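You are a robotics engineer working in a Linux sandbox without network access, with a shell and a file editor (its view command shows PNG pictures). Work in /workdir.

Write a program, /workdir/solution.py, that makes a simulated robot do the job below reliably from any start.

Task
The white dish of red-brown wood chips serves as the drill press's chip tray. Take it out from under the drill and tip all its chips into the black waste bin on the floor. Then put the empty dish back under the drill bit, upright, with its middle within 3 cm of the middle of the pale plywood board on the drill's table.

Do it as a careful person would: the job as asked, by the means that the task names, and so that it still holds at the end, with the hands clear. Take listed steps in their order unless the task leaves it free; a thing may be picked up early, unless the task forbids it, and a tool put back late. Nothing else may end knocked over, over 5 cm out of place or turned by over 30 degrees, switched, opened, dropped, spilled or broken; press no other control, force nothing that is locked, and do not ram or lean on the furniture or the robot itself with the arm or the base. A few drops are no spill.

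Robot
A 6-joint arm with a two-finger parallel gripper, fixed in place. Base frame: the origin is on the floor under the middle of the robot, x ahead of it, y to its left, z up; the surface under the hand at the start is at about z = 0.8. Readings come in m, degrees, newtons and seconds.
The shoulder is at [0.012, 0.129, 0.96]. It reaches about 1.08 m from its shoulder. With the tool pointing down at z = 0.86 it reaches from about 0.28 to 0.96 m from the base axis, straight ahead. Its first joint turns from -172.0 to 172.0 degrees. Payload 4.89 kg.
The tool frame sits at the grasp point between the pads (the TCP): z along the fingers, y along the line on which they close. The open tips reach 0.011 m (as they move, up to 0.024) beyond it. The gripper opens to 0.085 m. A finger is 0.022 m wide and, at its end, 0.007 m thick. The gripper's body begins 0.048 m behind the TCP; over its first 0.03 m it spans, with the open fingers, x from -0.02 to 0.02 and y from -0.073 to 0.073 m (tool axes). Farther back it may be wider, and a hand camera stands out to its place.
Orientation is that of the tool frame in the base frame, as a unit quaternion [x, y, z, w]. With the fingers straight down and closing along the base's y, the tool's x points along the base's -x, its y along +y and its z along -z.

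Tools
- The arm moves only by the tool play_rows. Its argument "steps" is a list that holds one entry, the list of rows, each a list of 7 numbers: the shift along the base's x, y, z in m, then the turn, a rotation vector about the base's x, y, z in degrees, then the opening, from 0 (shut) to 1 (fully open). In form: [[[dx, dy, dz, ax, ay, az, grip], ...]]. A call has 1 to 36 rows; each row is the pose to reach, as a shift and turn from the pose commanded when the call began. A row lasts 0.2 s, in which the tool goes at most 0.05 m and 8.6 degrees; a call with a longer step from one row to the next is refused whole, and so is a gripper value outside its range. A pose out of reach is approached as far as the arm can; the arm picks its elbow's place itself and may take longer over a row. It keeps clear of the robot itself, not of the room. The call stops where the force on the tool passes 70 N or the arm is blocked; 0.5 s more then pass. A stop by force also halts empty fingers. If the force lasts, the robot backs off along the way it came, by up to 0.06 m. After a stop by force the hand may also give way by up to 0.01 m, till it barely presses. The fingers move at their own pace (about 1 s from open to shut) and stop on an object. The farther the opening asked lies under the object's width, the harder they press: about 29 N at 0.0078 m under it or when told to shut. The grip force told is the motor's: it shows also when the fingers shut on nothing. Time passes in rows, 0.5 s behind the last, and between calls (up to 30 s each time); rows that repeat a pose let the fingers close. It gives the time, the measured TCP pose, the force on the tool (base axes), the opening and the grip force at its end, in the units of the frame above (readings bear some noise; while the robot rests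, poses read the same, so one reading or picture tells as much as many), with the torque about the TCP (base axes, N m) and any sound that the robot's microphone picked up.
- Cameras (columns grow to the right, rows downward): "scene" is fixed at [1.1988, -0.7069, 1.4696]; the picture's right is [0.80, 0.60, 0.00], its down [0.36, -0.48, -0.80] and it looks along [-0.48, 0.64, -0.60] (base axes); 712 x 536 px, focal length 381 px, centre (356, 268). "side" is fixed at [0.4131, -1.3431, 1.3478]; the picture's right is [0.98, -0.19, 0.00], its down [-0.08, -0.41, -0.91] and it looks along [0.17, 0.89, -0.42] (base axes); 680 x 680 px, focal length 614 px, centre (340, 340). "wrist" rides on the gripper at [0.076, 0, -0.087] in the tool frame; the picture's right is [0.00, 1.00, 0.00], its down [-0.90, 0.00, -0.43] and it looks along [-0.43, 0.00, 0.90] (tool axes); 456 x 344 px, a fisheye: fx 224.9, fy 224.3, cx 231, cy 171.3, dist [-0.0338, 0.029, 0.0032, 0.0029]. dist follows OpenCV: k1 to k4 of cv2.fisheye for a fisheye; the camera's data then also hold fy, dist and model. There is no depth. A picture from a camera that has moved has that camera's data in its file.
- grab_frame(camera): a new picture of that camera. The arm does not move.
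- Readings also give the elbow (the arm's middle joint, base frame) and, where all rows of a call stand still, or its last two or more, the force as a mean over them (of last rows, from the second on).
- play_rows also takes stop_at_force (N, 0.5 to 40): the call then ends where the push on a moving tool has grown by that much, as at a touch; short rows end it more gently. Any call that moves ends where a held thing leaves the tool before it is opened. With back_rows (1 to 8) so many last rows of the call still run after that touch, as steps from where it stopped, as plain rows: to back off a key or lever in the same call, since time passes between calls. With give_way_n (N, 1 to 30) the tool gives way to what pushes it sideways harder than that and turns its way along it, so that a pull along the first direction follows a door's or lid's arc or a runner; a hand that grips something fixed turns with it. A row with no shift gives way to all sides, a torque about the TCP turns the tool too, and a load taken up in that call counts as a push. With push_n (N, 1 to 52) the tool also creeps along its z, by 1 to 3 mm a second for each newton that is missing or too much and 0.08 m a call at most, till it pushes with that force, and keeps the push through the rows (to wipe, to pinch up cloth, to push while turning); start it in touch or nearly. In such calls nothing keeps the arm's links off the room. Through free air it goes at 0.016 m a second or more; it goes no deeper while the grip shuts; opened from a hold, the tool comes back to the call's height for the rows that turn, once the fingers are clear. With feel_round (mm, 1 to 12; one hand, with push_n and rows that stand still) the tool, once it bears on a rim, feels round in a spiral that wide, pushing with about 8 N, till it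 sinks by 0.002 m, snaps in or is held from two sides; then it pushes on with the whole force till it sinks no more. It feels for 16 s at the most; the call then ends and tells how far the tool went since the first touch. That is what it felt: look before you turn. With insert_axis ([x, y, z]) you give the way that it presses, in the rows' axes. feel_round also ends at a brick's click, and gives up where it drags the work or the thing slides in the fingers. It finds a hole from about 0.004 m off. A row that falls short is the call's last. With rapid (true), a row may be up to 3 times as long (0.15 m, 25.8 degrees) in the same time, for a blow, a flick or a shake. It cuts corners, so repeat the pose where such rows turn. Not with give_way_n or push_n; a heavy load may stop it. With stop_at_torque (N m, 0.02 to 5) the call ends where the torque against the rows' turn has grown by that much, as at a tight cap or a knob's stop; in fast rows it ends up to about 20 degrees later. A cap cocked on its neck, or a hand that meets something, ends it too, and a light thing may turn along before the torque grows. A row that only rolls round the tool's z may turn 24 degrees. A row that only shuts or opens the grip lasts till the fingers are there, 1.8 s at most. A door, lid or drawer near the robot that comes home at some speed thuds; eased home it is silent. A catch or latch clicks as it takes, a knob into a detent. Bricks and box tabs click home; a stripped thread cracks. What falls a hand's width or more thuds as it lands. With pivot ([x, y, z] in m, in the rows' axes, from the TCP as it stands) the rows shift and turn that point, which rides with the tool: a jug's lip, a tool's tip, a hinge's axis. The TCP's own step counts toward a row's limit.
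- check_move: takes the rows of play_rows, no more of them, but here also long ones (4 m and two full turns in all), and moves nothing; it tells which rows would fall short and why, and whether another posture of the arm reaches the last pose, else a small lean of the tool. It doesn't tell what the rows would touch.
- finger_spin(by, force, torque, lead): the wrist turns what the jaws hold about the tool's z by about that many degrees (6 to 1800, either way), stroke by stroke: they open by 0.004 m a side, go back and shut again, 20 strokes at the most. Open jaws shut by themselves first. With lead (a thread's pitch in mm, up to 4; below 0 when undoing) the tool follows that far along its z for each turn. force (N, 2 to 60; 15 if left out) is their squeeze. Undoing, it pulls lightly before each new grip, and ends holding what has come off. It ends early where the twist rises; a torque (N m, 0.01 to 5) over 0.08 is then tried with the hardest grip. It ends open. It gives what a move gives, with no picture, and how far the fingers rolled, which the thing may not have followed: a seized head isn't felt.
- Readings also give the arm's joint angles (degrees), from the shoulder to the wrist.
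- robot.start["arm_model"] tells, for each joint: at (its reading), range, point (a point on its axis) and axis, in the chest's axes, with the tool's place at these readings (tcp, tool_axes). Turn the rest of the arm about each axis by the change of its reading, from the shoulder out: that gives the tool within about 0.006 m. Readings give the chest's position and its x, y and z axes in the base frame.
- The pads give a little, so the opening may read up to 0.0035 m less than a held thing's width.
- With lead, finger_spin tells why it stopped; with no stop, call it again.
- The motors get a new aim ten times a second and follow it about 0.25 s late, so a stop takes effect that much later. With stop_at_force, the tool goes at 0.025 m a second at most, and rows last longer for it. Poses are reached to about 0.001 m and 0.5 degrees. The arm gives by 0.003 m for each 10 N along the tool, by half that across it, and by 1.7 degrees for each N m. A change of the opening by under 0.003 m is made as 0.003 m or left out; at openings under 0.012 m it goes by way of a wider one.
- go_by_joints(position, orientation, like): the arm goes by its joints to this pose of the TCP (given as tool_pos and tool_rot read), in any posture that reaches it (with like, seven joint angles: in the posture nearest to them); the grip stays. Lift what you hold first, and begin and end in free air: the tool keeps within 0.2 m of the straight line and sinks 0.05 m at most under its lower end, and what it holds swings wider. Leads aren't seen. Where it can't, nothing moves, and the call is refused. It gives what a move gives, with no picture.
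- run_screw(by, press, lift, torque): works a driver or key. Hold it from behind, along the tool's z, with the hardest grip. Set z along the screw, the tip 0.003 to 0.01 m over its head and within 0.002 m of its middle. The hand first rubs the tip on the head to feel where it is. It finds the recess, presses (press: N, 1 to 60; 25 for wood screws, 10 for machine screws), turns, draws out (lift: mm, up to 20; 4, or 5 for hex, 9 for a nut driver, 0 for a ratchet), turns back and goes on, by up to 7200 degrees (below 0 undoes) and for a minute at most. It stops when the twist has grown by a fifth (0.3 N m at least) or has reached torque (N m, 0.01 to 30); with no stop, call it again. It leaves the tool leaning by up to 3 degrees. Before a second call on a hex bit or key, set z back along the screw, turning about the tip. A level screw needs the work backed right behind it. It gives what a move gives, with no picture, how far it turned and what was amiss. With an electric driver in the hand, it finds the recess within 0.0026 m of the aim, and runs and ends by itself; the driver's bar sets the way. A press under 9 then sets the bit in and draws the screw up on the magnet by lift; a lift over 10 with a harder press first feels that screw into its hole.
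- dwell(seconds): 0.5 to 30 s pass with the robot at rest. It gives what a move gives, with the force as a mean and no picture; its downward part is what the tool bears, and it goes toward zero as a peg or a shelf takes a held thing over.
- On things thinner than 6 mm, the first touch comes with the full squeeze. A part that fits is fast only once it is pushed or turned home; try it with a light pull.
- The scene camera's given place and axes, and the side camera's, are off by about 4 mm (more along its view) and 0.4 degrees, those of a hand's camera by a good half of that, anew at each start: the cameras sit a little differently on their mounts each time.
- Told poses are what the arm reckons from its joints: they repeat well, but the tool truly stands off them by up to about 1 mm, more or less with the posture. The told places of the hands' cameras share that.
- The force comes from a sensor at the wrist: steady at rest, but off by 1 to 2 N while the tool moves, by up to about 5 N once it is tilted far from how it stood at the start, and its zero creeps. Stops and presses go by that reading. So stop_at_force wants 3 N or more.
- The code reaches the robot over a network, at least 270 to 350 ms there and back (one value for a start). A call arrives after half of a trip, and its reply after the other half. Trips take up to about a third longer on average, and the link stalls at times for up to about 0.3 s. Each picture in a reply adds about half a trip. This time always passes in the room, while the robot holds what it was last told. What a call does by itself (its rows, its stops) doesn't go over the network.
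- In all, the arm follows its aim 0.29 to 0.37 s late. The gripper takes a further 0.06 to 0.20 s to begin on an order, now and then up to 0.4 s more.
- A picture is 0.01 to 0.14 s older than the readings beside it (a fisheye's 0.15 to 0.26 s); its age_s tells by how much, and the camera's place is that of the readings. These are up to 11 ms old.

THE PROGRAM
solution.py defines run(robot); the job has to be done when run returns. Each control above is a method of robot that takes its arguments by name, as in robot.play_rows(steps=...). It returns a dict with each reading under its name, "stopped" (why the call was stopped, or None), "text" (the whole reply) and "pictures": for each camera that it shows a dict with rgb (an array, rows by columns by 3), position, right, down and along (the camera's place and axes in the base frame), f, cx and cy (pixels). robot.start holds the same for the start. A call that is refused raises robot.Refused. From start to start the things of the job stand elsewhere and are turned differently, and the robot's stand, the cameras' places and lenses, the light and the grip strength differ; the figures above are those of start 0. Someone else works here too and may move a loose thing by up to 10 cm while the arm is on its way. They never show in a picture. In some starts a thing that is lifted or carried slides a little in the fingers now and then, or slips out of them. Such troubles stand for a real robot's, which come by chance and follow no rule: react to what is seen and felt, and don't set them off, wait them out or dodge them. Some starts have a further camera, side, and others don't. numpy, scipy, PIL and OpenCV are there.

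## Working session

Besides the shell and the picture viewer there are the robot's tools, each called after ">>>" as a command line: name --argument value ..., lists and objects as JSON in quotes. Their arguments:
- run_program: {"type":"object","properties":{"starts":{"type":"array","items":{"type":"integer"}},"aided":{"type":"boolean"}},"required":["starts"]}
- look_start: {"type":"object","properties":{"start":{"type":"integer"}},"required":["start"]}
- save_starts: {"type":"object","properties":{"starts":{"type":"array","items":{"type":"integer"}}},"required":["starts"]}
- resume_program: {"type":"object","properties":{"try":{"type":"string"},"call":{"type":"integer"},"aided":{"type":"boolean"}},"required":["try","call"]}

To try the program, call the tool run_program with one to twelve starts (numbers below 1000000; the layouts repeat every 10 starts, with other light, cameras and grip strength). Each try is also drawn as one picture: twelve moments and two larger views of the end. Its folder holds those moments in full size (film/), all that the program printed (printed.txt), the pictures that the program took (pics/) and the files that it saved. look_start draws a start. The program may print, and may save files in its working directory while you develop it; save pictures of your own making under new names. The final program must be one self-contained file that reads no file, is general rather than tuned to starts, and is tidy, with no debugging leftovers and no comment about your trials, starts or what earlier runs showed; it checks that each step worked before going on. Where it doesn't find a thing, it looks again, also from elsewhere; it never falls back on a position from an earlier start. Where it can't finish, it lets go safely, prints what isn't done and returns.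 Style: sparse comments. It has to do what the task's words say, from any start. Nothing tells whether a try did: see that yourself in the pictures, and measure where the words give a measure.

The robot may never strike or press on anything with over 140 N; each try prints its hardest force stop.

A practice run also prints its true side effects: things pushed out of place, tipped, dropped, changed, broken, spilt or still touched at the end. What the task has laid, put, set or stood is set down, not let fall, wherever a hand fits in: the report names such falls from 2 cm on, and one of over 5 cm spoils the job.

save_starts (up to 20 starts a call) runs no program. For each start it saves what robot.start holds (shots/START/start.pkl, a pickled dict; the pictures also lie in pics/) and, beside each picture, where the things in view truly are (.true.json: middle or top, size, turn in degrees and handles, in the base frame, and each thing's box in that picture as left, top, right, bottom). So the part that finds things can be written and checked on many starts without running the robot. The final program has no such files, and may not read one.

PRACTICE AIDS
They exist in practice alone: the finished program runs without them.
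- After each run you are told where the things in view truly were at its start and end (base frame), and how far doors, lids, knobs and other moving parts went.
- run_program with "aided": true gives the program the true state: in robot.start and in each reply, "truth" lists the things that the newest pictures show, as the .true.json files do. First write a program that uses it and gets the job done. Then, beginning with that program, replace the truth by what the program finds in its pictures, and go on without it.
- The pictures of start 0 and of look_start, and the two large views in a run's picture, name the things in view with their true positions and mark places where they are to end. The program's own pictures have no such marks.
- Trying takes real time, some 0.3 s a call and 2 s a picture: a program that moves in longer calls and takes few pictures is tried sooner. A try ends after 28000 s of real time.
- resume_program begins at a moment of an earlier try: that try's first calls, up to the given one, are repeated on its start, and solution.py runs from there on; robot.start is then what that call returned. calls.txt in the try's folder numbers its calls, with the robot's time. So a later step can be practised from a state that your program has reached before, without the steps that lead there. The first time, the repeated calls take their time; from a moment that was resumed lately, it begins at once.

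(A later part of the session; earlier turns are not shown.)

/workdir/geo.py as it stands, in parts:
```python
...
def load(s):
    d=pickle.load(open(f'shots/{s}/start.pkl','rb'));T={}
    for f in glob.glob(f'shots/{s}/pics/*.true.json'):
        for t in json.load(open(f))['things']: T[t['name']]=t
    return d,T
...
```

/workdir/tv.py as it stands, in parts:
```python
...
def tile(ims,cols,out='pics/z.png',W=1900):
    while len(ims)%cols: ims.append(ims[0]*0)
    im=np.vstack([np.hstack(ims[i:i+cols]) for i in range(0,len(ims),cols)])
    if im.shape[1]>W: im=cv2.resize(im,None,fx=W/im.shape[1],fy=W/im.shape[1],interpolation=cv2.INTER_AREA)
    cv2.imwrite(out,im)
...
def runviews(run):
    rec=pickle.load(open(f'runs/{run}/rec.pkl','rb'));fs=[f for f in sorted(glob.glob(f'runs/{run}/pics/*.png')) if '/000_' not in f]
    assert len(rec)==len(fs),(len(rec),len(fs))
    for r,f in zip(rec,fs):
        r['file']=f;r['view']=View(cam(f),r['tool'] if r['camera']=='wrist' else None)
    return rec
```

>>> run_program --starts '[2,3,6,7,9,11]' --aided true

```text
start 2: the program ran to its end; ended at 601 s after 276 calls; force stops 0; side effects: none; picture: runs/009_start2/film.png
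truly, at the start (base frame, m): oil dish middle [0.768, 0.447, 0.999], turned 52.0 degrees; waste bin middle [0.81, -0.182, 0.175], turned -146.0 degrees; plywood backer board top [0.726, 0.513, 0.982], turned -45.0 degrees; drill press switch middle [0.679, 0.476, 1.332], turned to -25.0 degrees (shut -25.0, open 25.0)
truly, at the end (base frame, m): oil dish middle [0.736, 0.516, 0.999], turned 56.0 degrees; waste bin middle [0.81, -0.182, 0.175], turned -146.0 degrees; plywood backer board top [0.732, 0.514, 0.982], turned -46.0 degrees; drill chuck middle [0.742, 0.53, 1.181], turned to 0.0 degrees (shut 0.0, open 360.0); drill press switch middle [0.679, 0.476, 1.332], turned to -25.0 degrees (shut -25.0, open 25.0); quill lock lever middle [0.681, 0.576, 1.28], turned to 70.0 degrees (shut 0.0, open 70.0); drill quill middle [0.742, 0.53, 1.289], slid to 0.0 (shut 0.0, open 0.06); plywood board middle [0.732, 0.513, 0.978], turned -46.0 degrees; grip mat middle [0.744, 0.51, 0.972], its own corners [[0.505, 0.561, 0.972], [0.788, 0.278, 0.972], [0.944, 0.416, 0.972], [0.716, 0.772, 0.972]], 100% lying open; drill press table middle [0.743, 0.522, 0.954], slid to 0.0 (shut 0.0, open 0.04); feed handle middle [0.853, 0.491, 1.327], turned to 0.0 degrees (shut 0.0, open 170.0)
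truly, parts that move: drill press switch turns from -25 (shut) to 25 (open) degrees: -25 at the start, -25 to -25 on the way, -25 at the end; quill lock lever turns from 0 (shut) to 70 (open) degrees: 70 at the start, 70 to 70 on the way, 70 at the end; drill quill slides from 0 (shut) to 60 (open) mm: 0 at the start, 0 to 0 on the way, 0 at the end; drill chuck turns from 0 (shut) to 360 (open) degrees: 0 at the start, 0 to 0 on the way, 0 at the end; feed handle turns from 0 (shut) to 170 (open) degrees: 0 at the start, 0 to 0 on the way, 0 at the end; drill press table slides from 0 (shut) to 40 (open) mm: 0 at the start, 0 to 0 on the way, 0 at the end; support roller turns from 0 (shut) to 360 (open) degrees: -0 at the start, -0 to -0 on the way, -0 at the end; table crank turns from 0 (shut) to 1800 (open) degrees: 0 at the start, 0 to 0.2 on the way, 0.2 at the end
  0.  -36.5  28.9] w 0.0053 true rel [  0.3 -35.3  30.3] tilt 0 foot 0.985 at [0.58 0.25 1.01]
   [245] fit_slip 0.40 slide 10.8 [0.5] est rel [  0.  -36.5  39.2] w 0.0048 true rel [  0.7 -35.2  38.5] tilt 2 foot 1.022 at [0.59 0.38 1.06]
   [245] fit_board 1.00 [ 0.7338  0.5162  0.9821 -0.8112] err [2.8 2.2 0.1]
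   [247] fit_slip 0.42 slide 22.9 [2.6] est rel [  0.  -37.   49.9] w 0.0043 true rel [  0.1 -36.   50.5] tilt 0 foot 0.982 at [0.66 0.45 1.03]
   !! put_back Slid 
rest [247] t=549 [0.663 0.446 1.03 ]
   [249] fit_slip 0.41 slide 23.9 [2.4] est rel [  0. -37.  51.] w 0.0043 true rel [  1.2 -35.7  50.1] tilt 3 foot 0.998 at [0.67 0.45 1.05]
set_down [249] t=551 [0.667 0.451 1.051]
   [250] stopped in row 18: the force on the tool changed by as much as was asked; the commanded po [-0.9, 0.2, -0.4] 0.0043 []
take [252] t=559 [0.662 0.444 1.052]
   [254] fit_standing 0.50 [0.7039 0.4856 0.9821] err [0.9 0.6]
close_on [254] t=560 [0.659 0.444 1.053]
   [257] stopped in row 21: the force on the tool changed by as much as was asked; the commanded po [-0.1, -0.1, -0.3] 0.01 []
   slid in True [-0.0003 -0.0003  0.0001] true rel [  0.7 -38.4  28. ] tilt 0 foot 0.982
   [260] fit_gripped 0.42 off [ 1.5  0.3 -1.1] w 0.0056 f 19.0 true rel [  0.5 -35.2  29.5] tilt 0 foot 0.981
lift_out [260] t=574 [0.669 0.451 1.01 ]
   [263] fit_slip 0.40 slide -0.1 [0.] est rel [  0.  -36.3  28.5] w 0.0056 true rel [  0.7 -35.9  29.1] tilt 0 foot 0.992 at [0.66 0.44 1.02]
   [265] fit_slip 0.39 slide 0.5 [0.] est rel [  0.  -36.3  29.2] w 0.0056 true rel [  1.2 -35.3  29.2] tilt 0 foot 1.031 at [0.61 0.39 1.06]
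put_back [265] t=580 [0.611 0.394 1.06 ]
   [267] fit_slip 0.38 slide 0.5 [-0.1] est rel [  0.  -36.3  29.3] w 0.0056 true rel [  0.3 -35.1  28.6] tilt 0 foot 1.032 at [0.59 0.38 1.06]
   [267] fit_board 1.00 [ 0.7348  0.5165  0.9821 -0.8094] err [3.8 2.5 0.1]
   [269] fit_slip 0.41 slide 0.0 [-0.4] est rel [  0.  -36.2  28.9] w 0.0056 true rel [  1.1 -35.7  29.2] tilt 0 foot 0.992 at [0.67 0.45 1.02]
set_down [270] t=590 [0.703 0.485 1.02 ]
   [271] stopped in row 11: the force on the tool changed by as much as was asked; the commanded po [-0.6, -0.5, 0.1] 0.0056 []
inspect [273] t=598 [0.689 0.47  1.054]
   [274] fit_standing 0.57 [0.7361 0.5154 0.9821] err [ 0.1 -0.6]
   [274] strays_seen 0
   [276] fit_board 0.97 [ 0.7336  0.5158  0.9821 -0.802 ] err [1.6 1.8 0.1]
   [276] fit_standing 0.74 [0.7361 0.5154 0.9821] err [ 0.1 -0.6]
END t=601 calls 276 returned True

start 3: the program ran to its end; ended at 548 s after 238 calls; force stops 0; side effects: none; picture: runs/009_start3/film.png
truly, at the start (base frame, m): oil dish middle [0.68, 0.572, 0.999], turned -102.0 degrees; waste bin middle [0.734, -0.341, 0.175], turned -66.0 degrees; plywood backer board top [0.725, 0.514, 0.982], turned -45.0 degrees
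truly, at the end (base frame, m): oil dish middle [0.734, 0.52, 0.999], turned -99.0 degrees; waste bin middle [0.734, -0.341, 0.175], turned -66.0 degrees; plywood backer board top [0.731, 0.519, 0.982], turned -44.0 degrees; drill chuck middle [0.742, 0.531, 1.181], turned to 0.0 degrees (shut 0.0, open 360.0); drill press switch middle [0.678, 0.477, 1.332], turned to -25.0 degrees (shut -25.0, open 25.0); quill lock lever middle [0.681, 0.576, 1.28], turned to 70.0 degrees (shut 0.0, open 70.0); drill quill middle [0.742, 0.531, 1.289], slid to 0.0 (shut 0.0, open 0.06); plywood board middle [0.732, 0.517, 0.978], turned -44.0 degrees; grip mat middle [0.743, 0.51, 0.972], its own corners [[0.504, 0.561, 0.972], [0.788, 0.278, 0.972], [0.944, 0.416, 0.972], [0.715, 0.772, 0.972]], 100% lying open; drill press table middle [0.743, 0.522, 0.954], slid to 0.0 (shut 0.0, open 0.04); feed handle middle [0.853, 0.491, 1.327], turned to 0.0 degrees (shut 0.0, open 170.0)
truly, parts that move: drill press switch turns from -25 (shut) to 25 (open) degrees: -25 at the start, -25 to -25 on the way, -25 at the end; drill quill slides from 0 (shut) to 60 (open) mm: 0 at the start, 0 to 0 on the way, 0 at the end; quill lock lever turns from 0 (shut) to 70 (open) degrees: 70 at the start, 70 to 70 on the way, 70 at the end; drill chuck turns from 0 (shut) to 360 (open) degrees: 0 at the start, 0 to 0 on the way, 0 at the end; feed handle turns from 0 (shut) to 170 (open) degrees: 0 at the start, 0 to 0 on the way, 0 at the end; drill press table slides from 0 (shut) to 40 (open) mm: 0 at the start, 0 to 0 on the way, 0 at the end; table crank turns from 0 (shut) to 1800 (open) degrees: 0 at the start, 0 to 0.1 on the way, 0.1 at the end; support roller turns from 0 (shut) to 360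 (open) degrees: -0 at the start, -0 to -0 on the way, -0 at the end
 0.0055 true rel [  0.2 -35.4  28.5] tilt 1 foot 0.705 at [ 0.74 -0.2   0.73]
   [206] spot_bin 0.46 [ 0.7362 -0.3375  0.    ] err [2.2 3.5]
   [208] fit_slip 0.49 slide 2.0 [-0.7] est rel [  0.  -36.1  31.1] w 0.0055 true rel [  0.7 -36.6  28.5] tilt 1 foot 0.62 at [ 0.73 -0.32  0.65]
   [208] spot_bin 0.66 [ 0.7362 -0.3413  0.    ] err [ 2.2 -0.3]
   [210] fit_slip 0.53 slide 1.8 [-0.5] est rel [  0.  -36.2  30.7] w 0.0055 true rel [  0.7 -36.1  28.5] tilt 1 foot 0.536 at [ 0.69 -0.44  0.56]
   [210] spot_bin 0.41 [ 0.7325 -0.34    0.    ] err [-1.5  1. ]
   [215] fit_slip 0.53 slide 2.9 [0.] est rel [  0.  -36.3  31.5] w 0.0055 true rel [  1.1 -36.2  28.6] tilt 1 foot 0.536 at [ 0.69 -0.44  0.56]
   [215] chips_seen 0.0046
put_back [215] t=500 [ 0.692 -0.437  0.565]
   [217] fit_slip 0.47 slide 2.8 [0.] est rel [  0.  -36.3  31.4] w 0.0055 true rel [  0.6 -36.4  28.6] tilt 1 foot 0.618 at [ 0.72 -0.32  0.65]
   [219] fit_slip 0.46 slide 2.5 [-0.4] est rel [  0.  -36.2  31.4] w 0.0055 true rel [  1.1 -35.7  28.2] tilt 1 foot 0.702 at [ 0.73 -0.2   0.73]
   [221] fit_slip 0.35 slide 0.5 [-2.2] est rel [  0.  -35.7  30.6] w 0.0055 true rel [  0.9 -35.8  29.4] tilt 1 foot 0.791 at [ 0.72 -0.09  0.82]
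   [223] fit_slip 0.16 slide -4.2 [-4.7] est rel [  0.  -34.8  27.3] w 0.0055 true rel [  0.7 -35.2  28.5] tilt 1 foot 0.879 at [0.7  0.02 0.91]
   [225] fit_slip 0.26 slide -5.8 [-4.2] est rel [  0.  -35.   25.6] w 0.0055 true rel [  0.5 -35.5  28.2] tilt 1 foot 0.972 at [0.65 0.12 1.  ]
   [227] fit_slip 0.47 slide -2.6 [-2.3] est rel [  0.  -35.6  27.5] w 0.0055 true rel [  0.7 -35.5  29.2] tilt 1 foot 1.031 at [0.61 0.23 1.06]
   [229] fit_slip 0.35 slide -0.4 [-1.9] est rel [  0.  -35.7  29.5] w 0.0055 true rel [  0.5 -35.4  28.8] tilt 1 foot 1.03 at [0.59 0.38 1.06]
   [229] fit_board 1.00 [ 0.7318  0.5193  0.979  -0.7753] err [ 1.8  2.3 -3. ]
   [231] fit_slip 0.43 slide -1.8 [-1.] est rel [  0.  -36.   27.6] w 0.0055 true rel [  0.4 -35.5  28.5] tilt 1 foot 0.989 at [0.66 0.45 1.02]
set_down [232] t=537 [0.701 0.487 1.015]
   [233] stopped in row 9: the force on the tool changed by as much as was asked; the commanded pos [-0.5, -1.4, -0.8] 0.0055 []
inspect [235] t=544 [0.685 0.472 1.054]
   [236] fit_standing 0.51 [0.7329 0.52   0.979 ] err [-1.1  0. ]
   [236] strays_seen 39
   [238] fit_board 0.97 [ 0.7327  0.52    0.979  -0.7726] err [ 1.7  1.  -3. ]
   [238] fit_standing 0.69 [0.7336 0.5208 0.979 ] err [-0.4  0.8]
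END t=547 calls 238 returned True

start 6: the program ran to its end; ended at 391 s after 175 calls; force stops 0; side effects: none; picture: runs/009_start6/film.png
truly, at the start (base frame, m): oil dish middle [0.702, 0.475, 0.999], turned -84.0 degrees; waste bin middle [0.61, -0.323, 0.175], turned -5.0 degrees; plywood backer board top [0.655, 0.514, 0.982], turned -45.0 degrees
truly, at the end (base frame, m): oil dish middle [0.666, 0.524, 0.999], turned -84.0 degrees; waste bin middle [0.61, -0.323, 0.175], turned -5.0 degrees; plywood backer board top [0.664, 0.522, 0.982], turned -46.0 degrees; drill chuck middle [0.672, 0.531, 1.181], turned to 0.0 degrees (shut 0.0, open 360.0); drill press switch middle [0.608, 0.477, 1.332], turned to -25.0 degrees (shut -25.0, open 25.0); quill lock lever middle [0.61, 0.576, 1.28], turned to 70.0 degrees (shut 0.0, open 70.0); drill quill middle [0.672, 0.531, 1.289], slid to 0.0 (shut 0.0, open 0.06); plywood board middle [0.665, 0.521, 0.978], turned -46.0 degrees; grip mat middle [0.673, 0.511, 0.972], its own corners [[0.434, 0.562, 0.972], [0.718, 0.278, 0.972], [0.874, 0.417, 0.972], [0.645, 0.772, 0.972]], 100% lying open; drill press table middle [0.672, 0.522, 0.954], slid to 0.0 (shut 0.0, open 0.04); feed handle middle [0.782, 0.491, 1.327], turned to 0.0 degrees (shut 0.0, open 170.0)
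truly, parts that move: drill press switch turns from -25 (shut) to 25 (open) degrees: -25 at the start, -25 to -25 on the way, -25 at the end; quill lock lever turns from 0 (shut) to 70 (open) degrees: 70 at the start, 70 to 70 on the way, 70 at the end; drill chuck turns from 0 (shut) to 360 (open) degrees: 0 at the start, 0 to 0 on the way, 0 at the end; drill quill slides from 0 (shut) to 60 (open) mm: 0 at the start, 0 to 0 on the way, 0 at the end; feed handle turns from 0 (shut) to 170 (open) degrees: 0 at the start, 0 to 0 on the way, 0 at the end; drill press table slides from 0 (shut) to 40 (open) mm: 0 at the start, 0 to 0 on the way, 0 at the end; support roller turns from 0 (shut) to 360 (open) degrees: -0 at the start, -0 to -0 on the way, -0 at the end; table crank turns from 0 (shut) to 1800 (open) degrees: 0 at the start, 0 to 0.2 on the way, 0.2 at the end
6] est rel [  0.  -36.5  27.7] w 0.0059 true rel [ -0.3 -35.6  28.6] tilt 0 foot 1.032 at [0.54 0.4  1.06]
empty [145] t=318 [0.538 0.396 1.06 ]
go_to_bin [145] t=318 [0.538 0.396 1.06 ]
   pour [0.18 0.  ] [250.   0.] way 0.95
   [147] fit_slip 0.50 slide -1.8 [-0.9] est rel [  0.  -36.1  27.5] w 0.0064 true rel [  0.1 -36.3  28.8] tilt 1 foot 1.032 at [0.59 0.17 1.06]
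   [149] fit_slip 0.30 slide -3.0 [-1.8] est rel [  0.  -35.8  26.8] w 0.0064 true rel [  0.3 -35.9  29. ] tilt 0 foot 0.896 at [0.63 0.01 0.92]
   [149] spot_bin 0.44 [ 0.6076 -0.3213  0.    ] err [-2.4  1.7]
   [151] fit_slip 0.29 slide -1.4 [-1.8] est rel [  0.  -35.8  28.4] w 0.0059 true rel [  0.6 -35.7  29. ] tilt 0 foot 0.694 at [ 0.66 -0.11  0.72]
   [151] spot_bin 0.57 [ 0.6088 -0.3238  0.    ] err [-1.2 -0.8]
   [153] fit_slip 0.42 slide -1.1 [-1.8] est rel [  0.  -35.8  28.7] w 0.0064 true rel [  0.  -36.3  28.5] tilt 0 foot 0.496 at [ 0.67 -0.24  0.52]
   [153] spot_bin 0.38 [ 0.6113 -0.3225  0.    ] err [1.3 0.5]
   [158] fit_slip 0.42 slide -0.8 [-1.8] est rel [  0.  -35.8  29.1] w 0.0064 true rel [  0.5 -35.8  28.3] tilt 0 foot 0.495 at [ 0.67 -0.24  0.52]
   [158] chips_seen 0.0000
put_back [158] t=356 [ 0.669 -0.237  0.524]
   [160] fit_slip 0.23 slide -3.0 [-2.] est rel [  0.  -35.7  27. ] w 0.0064 true rel [  0.3 -36.   28.4] tilt 1 foot 0.69 at [ 0.66 -0.11  0.72]
   [162] fit_slip 0.23 slide -5.8 [-3.] est rel [  0.  -35.4  24.8] w 0.0064 true rel [  0.2 -35.9  28.8] tilt 1 foot 0.887 at [0.62 0.01 0.92]
   [164] fit_slip 0.49 slide -1.6 [-0.8] est rel [  0.  -36.1  27.6] w 0.0059 true rel [  0.  -35.9  28.2] tilt 1 foot 1.026 at [0.58 0.16 1.05]
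   [166] fit_slip 0.36 slide 0.6 [0.5] est rel [  0.  -36.5  29. ] w 0.0064 true rel [  0.1 -36.2  28.5] tilt 2 foot 1.026 at [0.52 0.38 1.06]
   [166] fit_board 1.00 [ 0.6655  0.5227  0.978  -0.8101] err [ 4.5  3.7 -4. ]
   [168] fit_slip 0.40 slide -0.1 [0.7] est rel [  0.  -36.5  28.2] w 0.0064 true rel [ -0.2 -36.2  28.4] tilt 0 foot 0.989 at [0.6  0.46 1.02]
set_down [169] t=380 [0.633 0.491 1.015]
   [170] stopped in row 9: the force on the tool changed by as much as was asked; the commanded pos [0.3, 0.0, -0.7] 0.0059 []
inspect [172] t=388 [0.62  0.477 1.054]
   [173] fit_standing 0.52 [0.6678 0.5248 0.978 ] err [1.8 0.8]
   [173] strays_seen 30
   [175] fit_board 0.97 [ 0.6671  0.5247  0.978  -0.8029] err [ 3.1  2.7 -4. ]
   [175] fit_standing 0.72 [0.6676 0.525  0.978 ] err [1.6 1. ]
END t=391 calls 175 returned True

start 7: the program ran to its end; ended at 561 s after 243 calls; force stops 1, the hardest at 70 N; side effects: none; picture: runs/009_start7/film.png
truly, at the start (base frame, m): oil dish middle [0.654, 0.568, 0.999], turned -135.0 degrees; waste bin middle [0.665, -0.124, 0.175], turned 160.0 degrees; plywood backer board top [0.69, 0.478, 0.982], turned -45.0 degrees; drill press switch middle [0.643, 0.441, 1.332], turned to -25.0 degrees (shut -25.0, open 25.0)
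truly, at the end (base frame, m): oil dish middle [0.702, 0.48, 0.999], turned -147.0 degrees; waste bin middle [0.665, -0.124, 0.175], turned 160.0 degrees; plywood backer board top [0.696, 0.481, 0.982], turned -44.0 degrees; drill chuck middle [0.707, 0.495, 1.181], turned to 0.0 degrees (shut 0.0, open 360.0); drill press switch middle [0.643, 0.441, 1.332], turned to -25.0 degrees (shut -25.0, open 25.0); quill lock lever middle [0.646, 0.54, 1.28], turned to 70.0 degrees (shut 0.0, open 70.0); drill quill middle [0.707, 0.495, 1.289], slid to 0.0 (shut 0.0, open 0.06); plywood board middle [0.697, 0.48, 0.978], turned -44.0 degrees; grip mat middle [0.708, 0.474, 0.972], its own corners [[0.469, 0.525, 0.972], [0.753, 0.242, 0.972], [0.909, 0.381, 0.972], [0.68, 0.736, 0.972]], 100% lying open; drill press table middle [0.708, 0.487, 0.954], slid to 0.0 (shut 0.0, open 0.04); feed handle middle [0.817, 0.455, 1.327], turned to 0.0 degrees (shut 0.0, open 170.0)
truly, parts that move: drill press switch turns from -25 (shut) to 25 (open) degrees: -25 at the start, -25 to -25 on the way, -25 at the end; quill lock lever turns from 0 (shut) to 70 (open) degrees: 70 at the start, 70 to 70 on the way, 70 at the end; drill quill slides from 0 (shut) to 60 (open) mm: 0 at the start, 0 to 0 on the way, 0 at the end; drill chuck turns from 0 (shut) to 360 (open) degrees: 0 at the start, 0 to 0 on the way, 0 at the end; feed handle turns from 0 (shut) to 170 (open) degrees: 0 at the start, 0 to 0 on the way, 0 at the end; drill press table slides from 0 (shut) to 40 (open) mm: 0 at the start, 0 to 0 on the way, 0 at the end; table crank turns from 0 (shut) to 1800 (open) degrees: 0 at the start, 0 to 0.1 on the way, 0.1 at the end; support roller turns from 0 (shut) to 360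 (open) degrees: -0 at the start, -0 to -0 on the way, -0 at the end
7.5 -95. ]
   [211] fit_slip 0.24 slide -5.8 [-4.7] est rel [  0.  -34.8  25.9] w 0.0055 true rel [ -0.4 -35.7  28.3] tilt 1 foot 0.996 at [0.62 0.1  1.02]
   [211] spot_bin 0.47 [ 0.6675 -0.129   0.    ] err [ 2.5 -5. ]
   [213] fit_slip 0.18 slide -2.1 [-2.9] est rel [  0.  -35.4  28.4] w 0.0055 true rel [  0.3 -36.   28.3] tilt 1 foot 0.881 at [0.67 0.04 0.91]
   [213] spot_bin 0.48 [ 0.665 -0.134  0.   ] err [ -0. -10.]
   [215] fit_slip 0.30 slide -1.6 [-2.8] est rel [  0.  -35.5  28.8] w 0.0055 true rel [ -0.1 -35.9  28.8] tilt 1 foot 0.768 at [ 0.71 -0.04  0.8 ]
   [215] spot_bin 0.68 [ 0.6587 -0.1215  0.    ] err [-6.3  2.5]
   [217] fit_slip 0.43 slide 1.9 [-0.6] est rel [  0.  -36.1  30.9] w 0.0055 true rel [ -0.8 -35.9  28.1] tilt 1 foot 0.657 at [ 0.74 -0.12  0.69]
   [217] spot_bin 0.56 [ 0.6637 -0.1215  0.    ] err [-1.3  2.5]
   [224] fit_slip 0.39 slide -1.0 [-1.7] est rel [  0.  -35.8  28.7] w 0.0055 true rel [ -0.4 -36.   29.2] tilt 2 foot 0.655 at [ 0.74 -0.12  0.69]
   [224] chips_seen 0.0001
put_back [224] t=519 [ 0.743 -0.115  0.686]
   [226] fit_slip 0.25 slide -1.9 [-3.7] est rel [  0.  -35.2  29.1] w 0.0055 true rel [  0.  -35.5  29.3] tilt 2 foot 0.765 at [ 0.71 -0.04  0.79]
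   [228] fit_slip 0.19 slide -2.8 [-3.8] est rel [  0.  -35.1  28.3] w 0.0055 true rel [  0.3 -36.3  29.3] tilt 1 foot 0.876 at [0.67 0.04 0.91]
   [230] fit_slip 0.23 slide -5.8 [-5.3] est rel [  0.  -34.6  26.3] w 0.0055 true rel [ -0.  -36.2  29.2] tilt 1 foot 0.991 at [0.62 0.1  1.02]
   [232] fit_slip 0.46 slide -1.2 [-2.4] est rel [  0.  -35.6  28.9] w 0.0055 true rel [  0.6 -36.3  29.7] tilt 0 foot 1.033 at [0.59 0.21 1.06]
   [234] fit_slip 0.29 slide -0.9 [-2.9] est rel [  0.  -35.4  29.6] w 0.0055 true rel [  0.  -36.   29.1] tilt 1 foot 1.034 at [0.56 0.34 1.06]
   [234] fit_board 1.00 [ 0.7022  0.4809  0.9846 -0.784 ] err [ 6.2 -0.1  2.6]
   [236] fit_slip 0.35 slide -0.6 [-2.] est rel [  0.  -35.7  29.3] w 0.0055 true rel [  0.7 -35.5  29.1] tilt 2 foot 0.994 at [0.63 0.41 1.02]
set_down [237] t=548 [0.67  0.449 1.022]
   [238] stopped in row 14: the force on the tool changed by as much as was asked; the commanded po [-0.7, 1.2, -0.7] 0.0055 []
inspect [240] t=557 [0.654 0.433 1.052]
   [241] fit_standing 0.50 [0.7049 0.4781 0.9846] err [ 2.9 -1.9]
   [241] strays_seen 2
   [243] fit_board 0.96 [ 0.7017  0.4804  0.9846 -0.7766] err [ 5.7 -0.6  2.6]
   [243] fit_standing 0.64 [0.7059 0.4789 0.9846] err [ 3.9 -1.1]
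END t=560 calls 243 returned True

start 9: the program ran to its end; ended at 245 s after 121 calls; force stops 0; side effects: none; picture: runs/009_start9/film.png
truly, at the start (base frame, m): oil dish middle [0.745, 0.487, 0.999], turned -30.0 degrees; waste bin middle [0.869, -0.471, 0.175], turned -89.0 degrees; plywood backer board top [0.761, 0.478, 0.982], turned -45.0 degrees
truly, at the end (base frame, m): oil dish middle [0.77, 0.49, 0.999], turned -35.0 degrees; waste bin middle [0.869, -0.471, 0.175], turned -89.0 degrees; plywood backer board top [0.766, 0.484, 0.982], turned -45.0 degrees; drill press switch middle [0.714, 0.441, 1.332], turned to -25.0 degrees (shut -25.0, open 25.0); quill lock lever middle [0.716, 0.541, 1.28], turned to 70.0 degrees (shut 0.0, open 70.0); drill quill middle [0.778, 0.495, 1.289], slid to 0.0 (shut 0.0, open 0.06); drill chuck middle [0.778, 0.495, 1.181], turned to 0.0 degrees (shut 0.0, open 360.0); feed handle middle [0.888, 0.456, 1.327], turned to 0.0 degrees (shut 0.0, open 170.0); plywood board middle [0.766, 0.483, 0.978], turned -45.0 degrees; grip mat middle [0.779, 0.474, 0.972], its own corners [[0.539, 0.526, 0.972], [0.823, 0.242, 0.972], [0.979, 0.381, 0.972], [0.75, 0.736, 0.972]], 100% lying open; drill press table middle [0.778, 0.487, 0.954], slid to 0.0 (shut 0.0, open 0.04)
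truly, parts that move: drill press switch turns from -25 (shut) to 25 (open) degrees: -25 at the start, -25 to -25 on the way, -25 at the end; quill lock lever turns from 0 (shut) to 70 (open) degrees: 70 at the start, 70 to 70 on the way, 70 at the end; drill chuck turns from 0 (shut) to 360 (open) degrees: 0 at the start, 0 to 0 on the way, 0 at the end; drill quill slides from 0 (shut) to 60 (open) mm: 0 at the start, 0 to 0 on the way, 0 at the end; feed handle turns from 0 (shut) to 170 (open) degrees: 0 at the start, 0 to 0 on the way, 0 at the end; drill press table slides from 0 (shut) to 40 (open) mm: 0 at the start, 0 to 0 on the way, 0 at the end; table crank turns from 0 (shut) to 1800 (open) degrees: 0 at the start, 0 to 0.2 on the way, 0.2 at the end; support roller turns from 0 (shut) to 360 (open) degrees: -0 at the start, -0 to -0 on the way, -0 at the end
] fit_standing 0.53 [0.7632 0.4766 0.9861] err [-1.8 -5.4]
close_on [78] t=163 [0.716 0.431 1.058]
   [81] stopped in row 6: the force on the tool changed by as much as was asked; the commanded pos [-0.3, 1.4, 1.3] 0.0092 []
   slid in True [ 0.0001 -0.0019 -0.0235] true rel [ -2.7 -42.6  58.6] tilt 0 foot 0.982
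   [84] fit_standing 0.48 [0.7642 0.4786 0.9861] err [-2.8 -5.4]
close_on [84] t=174 [0.717 0.431 1.057]
   [87] stopped in row 7: the force on the tool changed by as much as was asked; the commanded pos [0.7, 1.7, 3.0] 0.0084 []
   slid in True [ 0.0002 -0.0015 -0.0233] true rel [ -2.1 -43.2  59.1] tilt 0 foot 0.982
   [90] fit_standing 0.53 [0.766  0.4793 0.9861] err [-2.  -5.7]
close_on [90] t=185 [0.718 0.433 1.057]
   [93] stopped in row 7: the force on the tool changed by as much as was asked; the commanded pos [1.1, 1.3, 3.4] 0.0092 []
   slid in True [-0.0001 -0.0014 -0.024 ] true rel [ -7.3 -40.9  57.4] tilt 2 foot 0.981
   [96] fit_standing 0.49 [0.7635 0.4826 0.9861] err [-1.5 -5.4]
close_on [96] t=197 [0.719 0.434 1.057]
   [99] stopped in row 6: the force on the tool changed by as much as was asked; the commanded pos [2.0, 1.6, 3.1] 0.0092 []
   slid in True [-0.0001 -0.0023 -0.0236] true rel [ -2.3 -40.6  56.2] tilt 4 foot 0.981
   [102] fit_standing 0.49 [0.763  0.4826 0.9861] err [-2.  -5.4]
close_on [102] t=208 [0.718 0.437 1.058]
   [105] stopped in row 7: the force on the tool changed by as much as was asked; the commanded pos [1.2, 1.6, 4.5] 0.0084 []
   slid in True [-0.0001 -0.0019 -0.024 ] true rel [ -0.3 -41.9  56.4] tilt 3 foot 0.981
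   [108] fit_standing 0.52 [0.7655 0.4823 0.9861] err [-2.5 -5.7]
close_on [108] t=219 [0.717 0.437 1.055]
   [111] stopped in row 4: the force on the tool changed by as much as was asked; the commanded pos [-0.7, 1.2, 3.9] 0.0084 []
   slid in True [ 0.0005 -0.0034 -0.0236] true rel [ -2.8 -39.9  58.8] tilt 0 foot 0.982
   [114] fit_standing 0.52 [0.7675 0.4838 0.9861] err [-1.5 -5.2]
close_on [114] t=230 [0.719 0.436 1.057]
   [117] stopped in row 5: the force on the tool changed by as much as was asked; the commanded pos [-0.2, 1.2, 1.9] 0.0092 []
   slid in True [-0.     -0.0024 -0.0238] true rel [ -2.4 -41.7  58.7] tilt 0 foot 0.982
   [120] fit_standing 0.48 [0.7682 0.4846 0.9861] err [-1.8 -5.4]
   !! take Trouble the dish couldn't be gripped
Not done: the chips aren't in the bin, as the dish couldn't be gripped.
give_up [120] t=240 [0.722 0.438 1.057]
END t=245 calls 121 returned False

start 11: the program ran to its end; ended at 694 s after 312 calls; force stops 1, the hardest at 70 N; side effects: none; picture: runs/009_start11/film.png
truly, at the start (base frame, m): oil dish middle [0.021, 0.698, 0.999], turned 0.0 degrees; waste bin middle [0.836, 0.269, 0.175], turned -111.0 degrees; plywood backer board top [0.05, 0.726, 0.982], turned 0.0 degrees; drill press switch middle [0.043, 0.667, 1.332], turned to -25.0 degrees (shut -25.0, open 25.0); drill chuck middle [0.05, 0.75, 1.181], turned to 0.0 degrees (shut 0.0, open 360.0); drill quill middle [0.05, 0.75, 1.289], slid to 0.0 (shut 0.0, open 0.06); quill lock lever middle [-0.026, 0.739, 1.28], turned to 70.0 degrees (shut 0.0, open 70.0); feed handle middle [0.156, 0.8, 1.327], turned to 0.0 degrees (shut 0.0, open 170.0); plywood board middle [0.051, 0.726, 0.978], turned 0.0 degrees; grip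 mat middle [0.065, 0.735, 0.972], its own corners [[-0.14, 0.602, 0.972], [0.261, 0.602, 0.972], [0.273, 0.81, 0.972], [-0.14, 0.9, 0.972]], 100% lying open; drill press table middle [0.056, 0.745, 0.954], slid to 0.0 (shut 0.0, open 0.04)
truly, at the end (base frame, m): oil dish middle [0.058, 0.747, 0.999], turned -33.0 degrees; waste bin middle [0.836, 0.269, 0.175], turned -111.0 degrees; plywood backer board top [0.053, 0.737, 0.982], turned -1.0 degrees; drill chuck middle [0.05, 0.75, 1.181], turned to 0.0 degrees (shut 0.0, open 360.0); drill press switch middle [0.043, 0.667, 1.332], turned to -25.0 degrees (shut -25.0, open 25.0); quill lock lever middle [-0.026, 0.739, 1.28], turned to 70.0 degrees (shut 0.0, open 70.0); drill quill middle [0.05, 0.75, 1.289], slid to 0.0 (shut 0.0, open 0.06); plywood board middle [0.054, 0.737, 0.978], turned -1.0 degrees; grip mat middle [0.066, 0.737, 0.972], its own corners [[-0.139, 0.604, 0.972], [0.261, 0.605, 0.972], [0.273, 0.813, 0.972], [-0.14, 0.902, 0.972]], 100% lying open; drill press table middle [0.056, 0.745, 0.954], slid to 0.0 (shut 0.0, open 0.04); feed handle middle [0.156, 0.8, 1.327], turned to 0.0 degrees (shut 0.0, open 170.0)
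truly, parts that move: drill press switch turns from -25 (shut) to 25 (open) degrees: -25 at the start, -25 to -25 on the way, -25 at the end; drill chuck turns from 0 (shut) to 360 (open) degrees: 0 at the start, 0 to 0 on the way, 0 at the end; drill quill slides from 0 (shut) to 60 (open) mm: 0 at the start, 0 to 0 on the way, 0 at the end; quill lock lever turns from 0 (shut) to 70 (open) degrees: 70 at the start, 70 to 70 on the way, 70 at the end; feed handle turns from 0 (shut) to 170 (open) degrees: 0 at the start, 0 to 0 on the way, 0 at the end; drill press table slides from 0 (shut) to 40 (open) mm: 0 at the start, 0 to 0 on the way, 0 at the end; table crank turns from 0 (shut) to 1800 (open) degrees: 0 at the start, 0 to 0.1 on the way, 0.1 at the end; support roller turns from 0 (shut) to 360 (open) degrees: -0 at the start, -0 to -0 on the way, -0 at the end
5 0.2713 0.    ] err [-8.5  2.3]
   [278] fit_slip 0.38 slide -2.3 [0.5] est rel [  0.  -36.5  26.2] w 0.0057 true rel [  1.4 -36.2  28.3] tilt 1 foot 0.649 at [0.7  0.26 0.68]
   [278] spot_bin 0.43 [0.8337 0.2713 0.    ] err [-2.3  2.3]
   [280] fit_slip 0.40 slide -3.8 [-0.7] est rel [  0.  -36.1  25.4] w 0.0057 true rel [  0.4 -35.8  27.8] tilt 1 foot 0.535 at [0.82 0.15 0.56]
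   [280] spot_bin 0.28 [0.8287 0.2726 0.    ] err [-7.3  3.6]
   [287] fit_slip 0.40 slide -5.4 [-1.1] est rel [  0. -36.  24.] w 0.0057 true rel [  0.6 -35.6  27.8] tilt 1 foot 0.537 at [0.82 0.15 0.56]
   [287] chips_seen 0.0000
put_back [287] t=640 [0.818 0.148 0.564]
   [289] fit_slip 0.40 slide -3.4 [-0.3] est rel [  0.  -36.2  25.5] w 0.0057 true rel [  0.7 -35.9  28. ] tilt 1 foot 0.604 at [0.75 0.24 0.63]
   [291] fit_slip 0.38 slide -2.6 [0.] est rel [  0.  -36.3  26.1] w 0.0057 true rel [  0.5 -35.7  28.7] tilt 1 foot 0.673 at [0.68 0.32 0.7 ]
   [293] fit_slip 0.44 slide -0.8 [0.1] est rel [  0.  -36.3  27.9] w 0.0057 true rel [  0.5 -36.3  28. ] tilt 1 foot 0.744 at [0.59 0.39 0.77]
   [295] fit_slip 0.35 slide -2.9 [-0.5] est rel [  0.  -36.2  26.1] w 0.0057 true rel [  0.8 -36.9  28.2] tilt 0 foot 0.82 at [0.49 0.44 0.85]
   [297] fit_slip 0.23 slide -4.0 [-1.6] est rel [  0.  -35.8  25.7] w 0.0057 true rel [  1.  -35.6  28.8] tilt 1 foot 0.898 at [0.39 0.47 0.93]
   [299] fit_slip 0.32 slide -5.1 [-1.6] est rel [  0.  -35.8  24.6] w 0.0057 true rel [  1.2 -36.1  28.6] tilt 1 foot 0.978 at [0.28 0.47 1.01]
   [301] fit_slip 0.48 slide -3.9 [-1.] est rel [  0.  -36.   25.4] w 0.0057 true rel [  1.3 -36.5  28.1] tilt 1 foot 1.028 at [0.18 0.5  1.06]
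   [303] fit_slip 0.24 slide -5.1 [-1.] est rel [  0.  -36.   24.2] w 0.0057 true rel [  0.7 -35.7  28.5] tilt 1 foot 1.028 at [0.05 0.54 1.06]
   [303] fit_board 1.00 [ 0.0569  0.7443  0.9835 -0.026 ] err [3.9 8.3 1.5]
   [305] fit_slip 0.35 slide -5.1 [-1.] est rel [  0.  -36.   24.2] w 0.0057 true rel [  1.3 -36.5  29. ] tilt 2 foot 0.989 at [0.06 0.65 1.02]
set_down [306] t=682 [0.057 0.702 1.016]
   [307] stopped in row 10: the force on the tool changed by as much as was asked; the commanded po [0.3, 0.5, -0.2] 0.0057 []
inspect [309] t=690 [0.057 0.679 1.057]
   [310] fit_standing 0.51 [0.0611 0.7502 0.9835] err [3.1 3.2]
   [310] strays_seen 11
   [312] fit_board 0.95 [ 0.0558  0.7431  0.9835 -0.0196] err [2.8 6.1 1.5]
   [312] fit_standing 0.54 [0.0611 0.7517 0.9835] err [3.1 4.7]
END t=693 calls 312 returned True
```

```bash
cd /workdir && for s in 3 6 7 9; do echo == $s; grep -E "strays|chips_seen|slid in|!!|fit_gripped|70 N|passed|blocked|^rest|fit_board|pour " runs/009_start$s/printed.txt | cut -c1-150 | head -42; done
```

```text
== 3
   [3] fit_board 0.97 [ 0.7269  0.5153  0.9787 -0.7859] err [ 1.9  1.3 -3.3]
   [5] fit_board 0.96 [ 0.7264  0.515   0.979  -0.7874] err [ 1.4  1.  -3. ]
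   slid in True [ 0.0008 -0.0011 -0.0029] true rel [  0.5 -37.1  27.5] tilt 0 foot 0.982
   [17] fit_gripped 0.48 off [-0.7  0.7  4. ] w 0.0055 f 32.7 true rel [  0.3 -36.   28.2] tilt 0 foot 0.982
   pour [0.22 0.  ] [150. -40.] way 1.09
   [41] chips_seen 0.0155
   pour [0.38  0.025] [250.  40.] way 0.28
   [55] chips_seen 0.0140
   pour [0.42  0.025] [250.  40.] way 0.04
   [64] chips_seen 0.0000
   [70] fit_board 1.00 [ 0.7275  0.5147  0.979  -0.7824] err [ 2.5  1.7 -3. ]
   [77] strays_seen 14
   slid in True [ 0.0003 -0.001  -0.0027] true rel [  0.5 -38.1  27.5] tilt 0 foot 0.982
   [85] fit_gripped 0.43 off [0.2 1.1 2.6] w 0.0055 f 32.9 true rel [  0.5 -36.4  28.5] tilt 0 foot 0.982
   pour [0.22 0.  ] [150. -40.] way 1.02
   [109] chips_seen 0.0007
   [123] fit_board 1.00 [ 0.7291  0.5165  0.979  -0.7766] err [ 2.1  1.5 -3. ]
   [130] strays_seen 19
   slid in True [-0.0005 -0.0012 -0.0031] true rel [  0.4 -37.6  27.6] tilt 0 foot 0.982
   [138] fit_gripped 0.44 off [-0.3  1.3  3. ] w 0.0055 f 32.0 true rel [  0.7 -36.   28.7] tilt 0 foot 0.982
   pour [0.22 0.  ] [150. -40.] way 1.03
   [162] chips_seen 0.0004
   [176] fit_board 1.00 [ 0.7302  0.518   0.979  -0.7751] err [ 2.2  2.  -3. ]
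   [183] strays_seen 28
   slid in True [ 0.0001 -0.0009 -0.0031] true rel [  0.4 -38.3  27.8] tilt 0 foot 0.982
   [191] fit_gripped 0.43 off [0.2 1.3 2. ] w 0.0055 f 32.8 true rel [  0.7 -35.4  27.8] tilt 0 foot 0.982
   pour [0.22 0.  ] [150. -40.] way 1.03
   [215] chips_seen 0.0046
   [229] fit_board 1.00 [ 0.7318  0.5193  0.979  -0.7753] err [ 1.8  2.3 -3. ]
   [236] strays_seen 39
   [238] fit_board 0.97 [ 0.7327  0.52    0.979  -0.7726] err [ 1.7  1.  -3. ]
== 6
   [3] fit_board 1.00 [ 0.6589  0.5165  0.9778 -0.7919] err [ 3.9  2.5 -4.2]
   [5] fit_board 0.98 [ 0.6583  0.5163  0.978  -0.7913] err [ 3.3  2.3 -4. ]
   slid in True [ 0.0002 -0.0006 -0.0047] true rel [  0.4 -36.8  27.7] tilt 0 foot 0.982
   [17] fit_gripped 0.49 off [-0.   0.2  3.4] w 0.0059 f 43.3 true rel [ -0.3 -36.6  28.9] tilt 0 foot 0.982
   pour [0.18 0.  ] [250.   0.] way 0.91
   [35] chips_seen 0.0000
   [43] fit_board 1.00 [ 0.6597  0.5174  0.978  -0.8037] err [ 4.7  4.4 -4. ]
   [50] strays_seen 14
   slid in True [-0.0001 -0.0009 -0.005 ] true rel [ -0.5 -38.   28.6] tilt 0 foot 0.982
   [58] fit_gripped 0.44 off [-0.  -0.3  3.8] w 0.0059 f 42.6 true rel [  0.1 -35.6  27.9] tilt 0 foot 0.982
   pour [0.18 0.  ] [250.   0.] way 0.95
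   [76] chips_seen 0.0000
   [84] fit_board 1.00 [ 0.661   0.5192  0.978  -0.8031] err [ 4.   3.2 -4. ]
   [91] strays_seen 24
   slid in True [-0.0001 -0.0012 -0.0045] true rel [ -0.1 -37.8  28. ] tilt 0 foot 0.982
   [99] fit_gripped 0.46 off [0.4 0.9 2.6] w 0.0064 f 42.8 true rel [  0.  -36.   28.3] tilt 0 foot 0.982
   pour [0.18 0.  ] [250.   0.] way 0.95
   [117] chips_seen 0.0000
   [125] fit_board 1.00 [ 0.6628  0.521   0.978  -0.8107] err [ 4.8  4.  -4. ]
   [132] strays_seen 43
   slid in True [-0.0003  0.0002 -0.0049] true rel [ -0.5 -37.6  28. ] tilt 0 foot 0.982
   [140] fit_gripped 0.44 off [0.2 0.9 2.9] w 0.0064 f 43.2 true rel [ -0.5 -35.8  28.8] tilt 0 foot 0.982
   pour [0.18 0.  ] [250.   0.] way 0.95
   [158] chips_seen 0.0000
   [166] fit_board 1.00 [ 0.6655  0.5227  0.978  -0.8101] err [ 4.5  3.7 -4. ]
   [173] strays_seen 30
   [175] fit_board 0.97 [ 0.6671  0.5247  0.978  -0.8029] err [ 3.1  2.7 -4. ]
== 7
   [3] fit_board 0.92 [ 0.6968  0.4782  0.9847 -0.7871] err [6.8 0.2 2.7]
   [5] fit_board 0.88 [ 0.6963  0.4779  0.9846 -0.7869] err [ 6.3 -0.1  2.6]
   slid in True [ 0.     -0.001   0.0033] true rel [ -2.2 -36.6  27.1] tilt 0 foot 0.982
   [17] fit_gripped 0.49 off [ 2.6 -1.2 -2.3] w 0.0059 f 25.3 true rel [ -0.3 -36.2  28.4] tilt 0 foot 0.982
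   pour [0.34 0.  ] [270. -80.] way 0.78
   pour [0.26 0.  ] [260. -40.] way 0.45
   [37] chips_seen 0.0000
   [47] fit_board 1.00 [ 0.6954  0.4774  0.9846 -0.7887] err [ 5.4 -0.6  2.6]
   [54] strays_seen 28
   [59] stopped in row 23: the force on the tool passed its limit at 70 N (the readings are from a [-0.7, 0.7, 0.2] 0.0099 []
   slid in True [-0.0001 -0.0013  0.0033] true rel [ -2.  -36.8  27.2] tilt 0 foot 0.982
   [62] fit_gripped 0.41 off [ 3.4 -2.8  2.1] w 0.0059 f 25.2 true rel [  0.7 -36.6  29.8] tilt 0 foot 0.982
   pour [0.34 0.  ] [270. -80.] way 0.71
   [84] chips_seen 0.0109
   pour [0.34 0.  ] [260. -40.] way 0.05
   [92] chips_seen 0.0020
   !! put_back Slid 
rest [94] t=228 [ 0.728 -0.06   0.85 ]
   slid in True [ 0.     -0.0006  0.003 ] true rel [ -1.3 -36.9  27.1] tilt 0 foot 0.8
   [111] fit_gripped 0.39 off [ 1.7  0.2 -3. ] w 0.0059 f 24.9 true rel [  0.2 -36.5  29.4] tilt 0 foot 0.8
   [122] fit_board 1.00 [ 0.6986  0.4793  0.9846 -0.7856] err [6.6 0.3 2.6]
   [129] strays_seen 9
   slid in True [ 0.0001 -0.0012  0.0038] true rel [ -2.3 -37.2  26.8] tilt 0 foot 0.982
   [137] fit_gripped 0.40 off [ 3.8 -0.9 -1.6] w 0.0059 f 25.4 true rel [  0.4 -35.6  28. ] tilt 0 foot 0.982
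   pour [0.34 0.  ] [270. -80.] way 0.70
   [159] chips_seen 0.0005
   !! put_back Slid 
rest [161] t=377 [ 0.707 -0.038  0.799]
   slid in True [-0.0003 -0.0006  0.003 ] true rel [ -1.  -37.9  27.7] tilt 0 foot 0.8
   [176] fit_gripped 0.45 off [ 1.2 -0.9 -1.1] w 0.0059 f 24.6 true rel [ -1.7 -36.2  28.5] tilt 0 foot 0.8
   [187] fit_board 1.00 [ 0.7002  0.4808  0.9846 -0.7828] err [ 5.2 -0.2  2.6]
   [194] strays_seen 12
   slid in True [-0.0008 -0.0001  0.003 ] true rel [ -0.2 -38.4  27.4] tilt 0 foot 0.982
   [202] fit_gripped 0.36 off [ 3.4 -1.2 -3.1] w 0.0055 f 25.3 true rel [ -0.  -35.7  27.8] tilt 0 foot 0.982
   pour [0.34 0.  ] [270. -80.] way 0.70
   [224] chips_seen 0.0001
   [234] fit_board 1.00 [ 0.7022  0.4809  0.9846 -0.784 ] err [ 6.2 -0.1  2.6]
   [241] strays_seen 2
   [243] fit_board 0.96 [ 0.7017  0.4804  0.9846 -0.7766] err [ 5.7 -0.6  2.6]
== 9
   [3] fit_board 1.00 [ 0.761   0.476   0.986  -0.7871] err [-0. -2.  4.]
   [5] fit_board 1.00 [ 0.7608  0.4761  0.9861 -0.7886] err [-0.2 -1.9  4.1]
   slid in True [ 0.0006 -0.0002  0.0041] true rel [ -0.4 -37.3  28. ] tilt 0 foot 0.982
   [17] fit_gripped 0.44 off [ 1.7  1.7 -2.4] w 0.0059 f 27.5 true rel [ -0.4 -35.5  28.4] tilt 0 foot 0.982
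   pour [0.34  0.025] [210.  80.] way 0.92
   [37] chips_seen 0.0000
   [45] fit_board 1.00 [ 0.7593  0.4751  0.9861 -0.7879] err [-0.7 -2.9  4.1]
   [52] strays_seen 19
   slid in True [-0.0004 -0.0011 -0.0236] true rel [ -1.5 -42.8  58.6] tilt 0 foot 0.982
   slid in True [ 0.0003 -0.0046 -0.0231] true rel [ -2.9 -39.   57.5] tilt 0 foot 0.982
   slid in True [-0.0005 -0.0018 -0.0242] true rel [ -2.2 -40.5  58.8] tilt 0 foot 0.982
   slid in True [-0.0003 -0.0019 -0.0242] true rel [ -2.6 -41.6  58.7] tilt 0 foot 0.982
   slid in True [ 0.0001 -0.0019 -0.0235] true rel [ -2.7 -42.6  58.6] tilt 0 foot 0.982
   slid in True [ 0.0002 -0.0015 -0.0233] true rel [ -2.1 -43.2  59.1] tilt 0 foot 0.982
   slid in True [-0.0001 -0.0014 -0.024 ] true rel [ -7.3 -40.9  57.4] tilt 2 foot 0.981
   slid in True [-0.0001 -0.0023 -0.0236] true rel [ -2.3 -40.6  56.2] tilt 4 foot 0.981
   slid in True [-0.0001 -0.0019 -0.024 ] true rel [ -0.3 -41.9  56.4] tilt 3 foot 0.981
   slid in True [ 0.0005 -0.0034 -0.0236] true rel [ -2.8 -39.9  58.8] tilt 0 foot 0.982
   slid in True [-0.     -0.0024 -0.0238] true rel [ -2.4 -41.7  58.7] tilt 0 foot 0.982
   !! take Trouble the dish couldn't be gripped
```

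```bash
cd /workdir && cat > crops.py <<'E'
from tv import *
import sys
ims=[]
for arg in sys.argv[1:]:
    run,ns=arg.split(':');R={r['n']:r for r in pickle.load(open(f'runs/{run}/rec.pkl','rb'))}
    fs=dict(zip(R,[f for f in sorted(glob.glob(f'runs/{run}/pics/*.png')) if '/000_' not in f]))
    for n in map(int,ns.split(',')):
        im=cv2.resize(cv2.imread(fs[n])[110:290,90:290],None,fx=1.9,fy=1.9,interpolation=cv2.INTER_CUBIC);cv2.putText(im,run[-7:]+' '+str(n),(5,20),0,.7,(0,0,255),2);ims.append(im)
tile(ims,4)
E
python3 crops.py 009_start6:50,91,132,173 009_start3:41,77,215,236 009_start9:52,54,84,120
```

```text
(no output)
```

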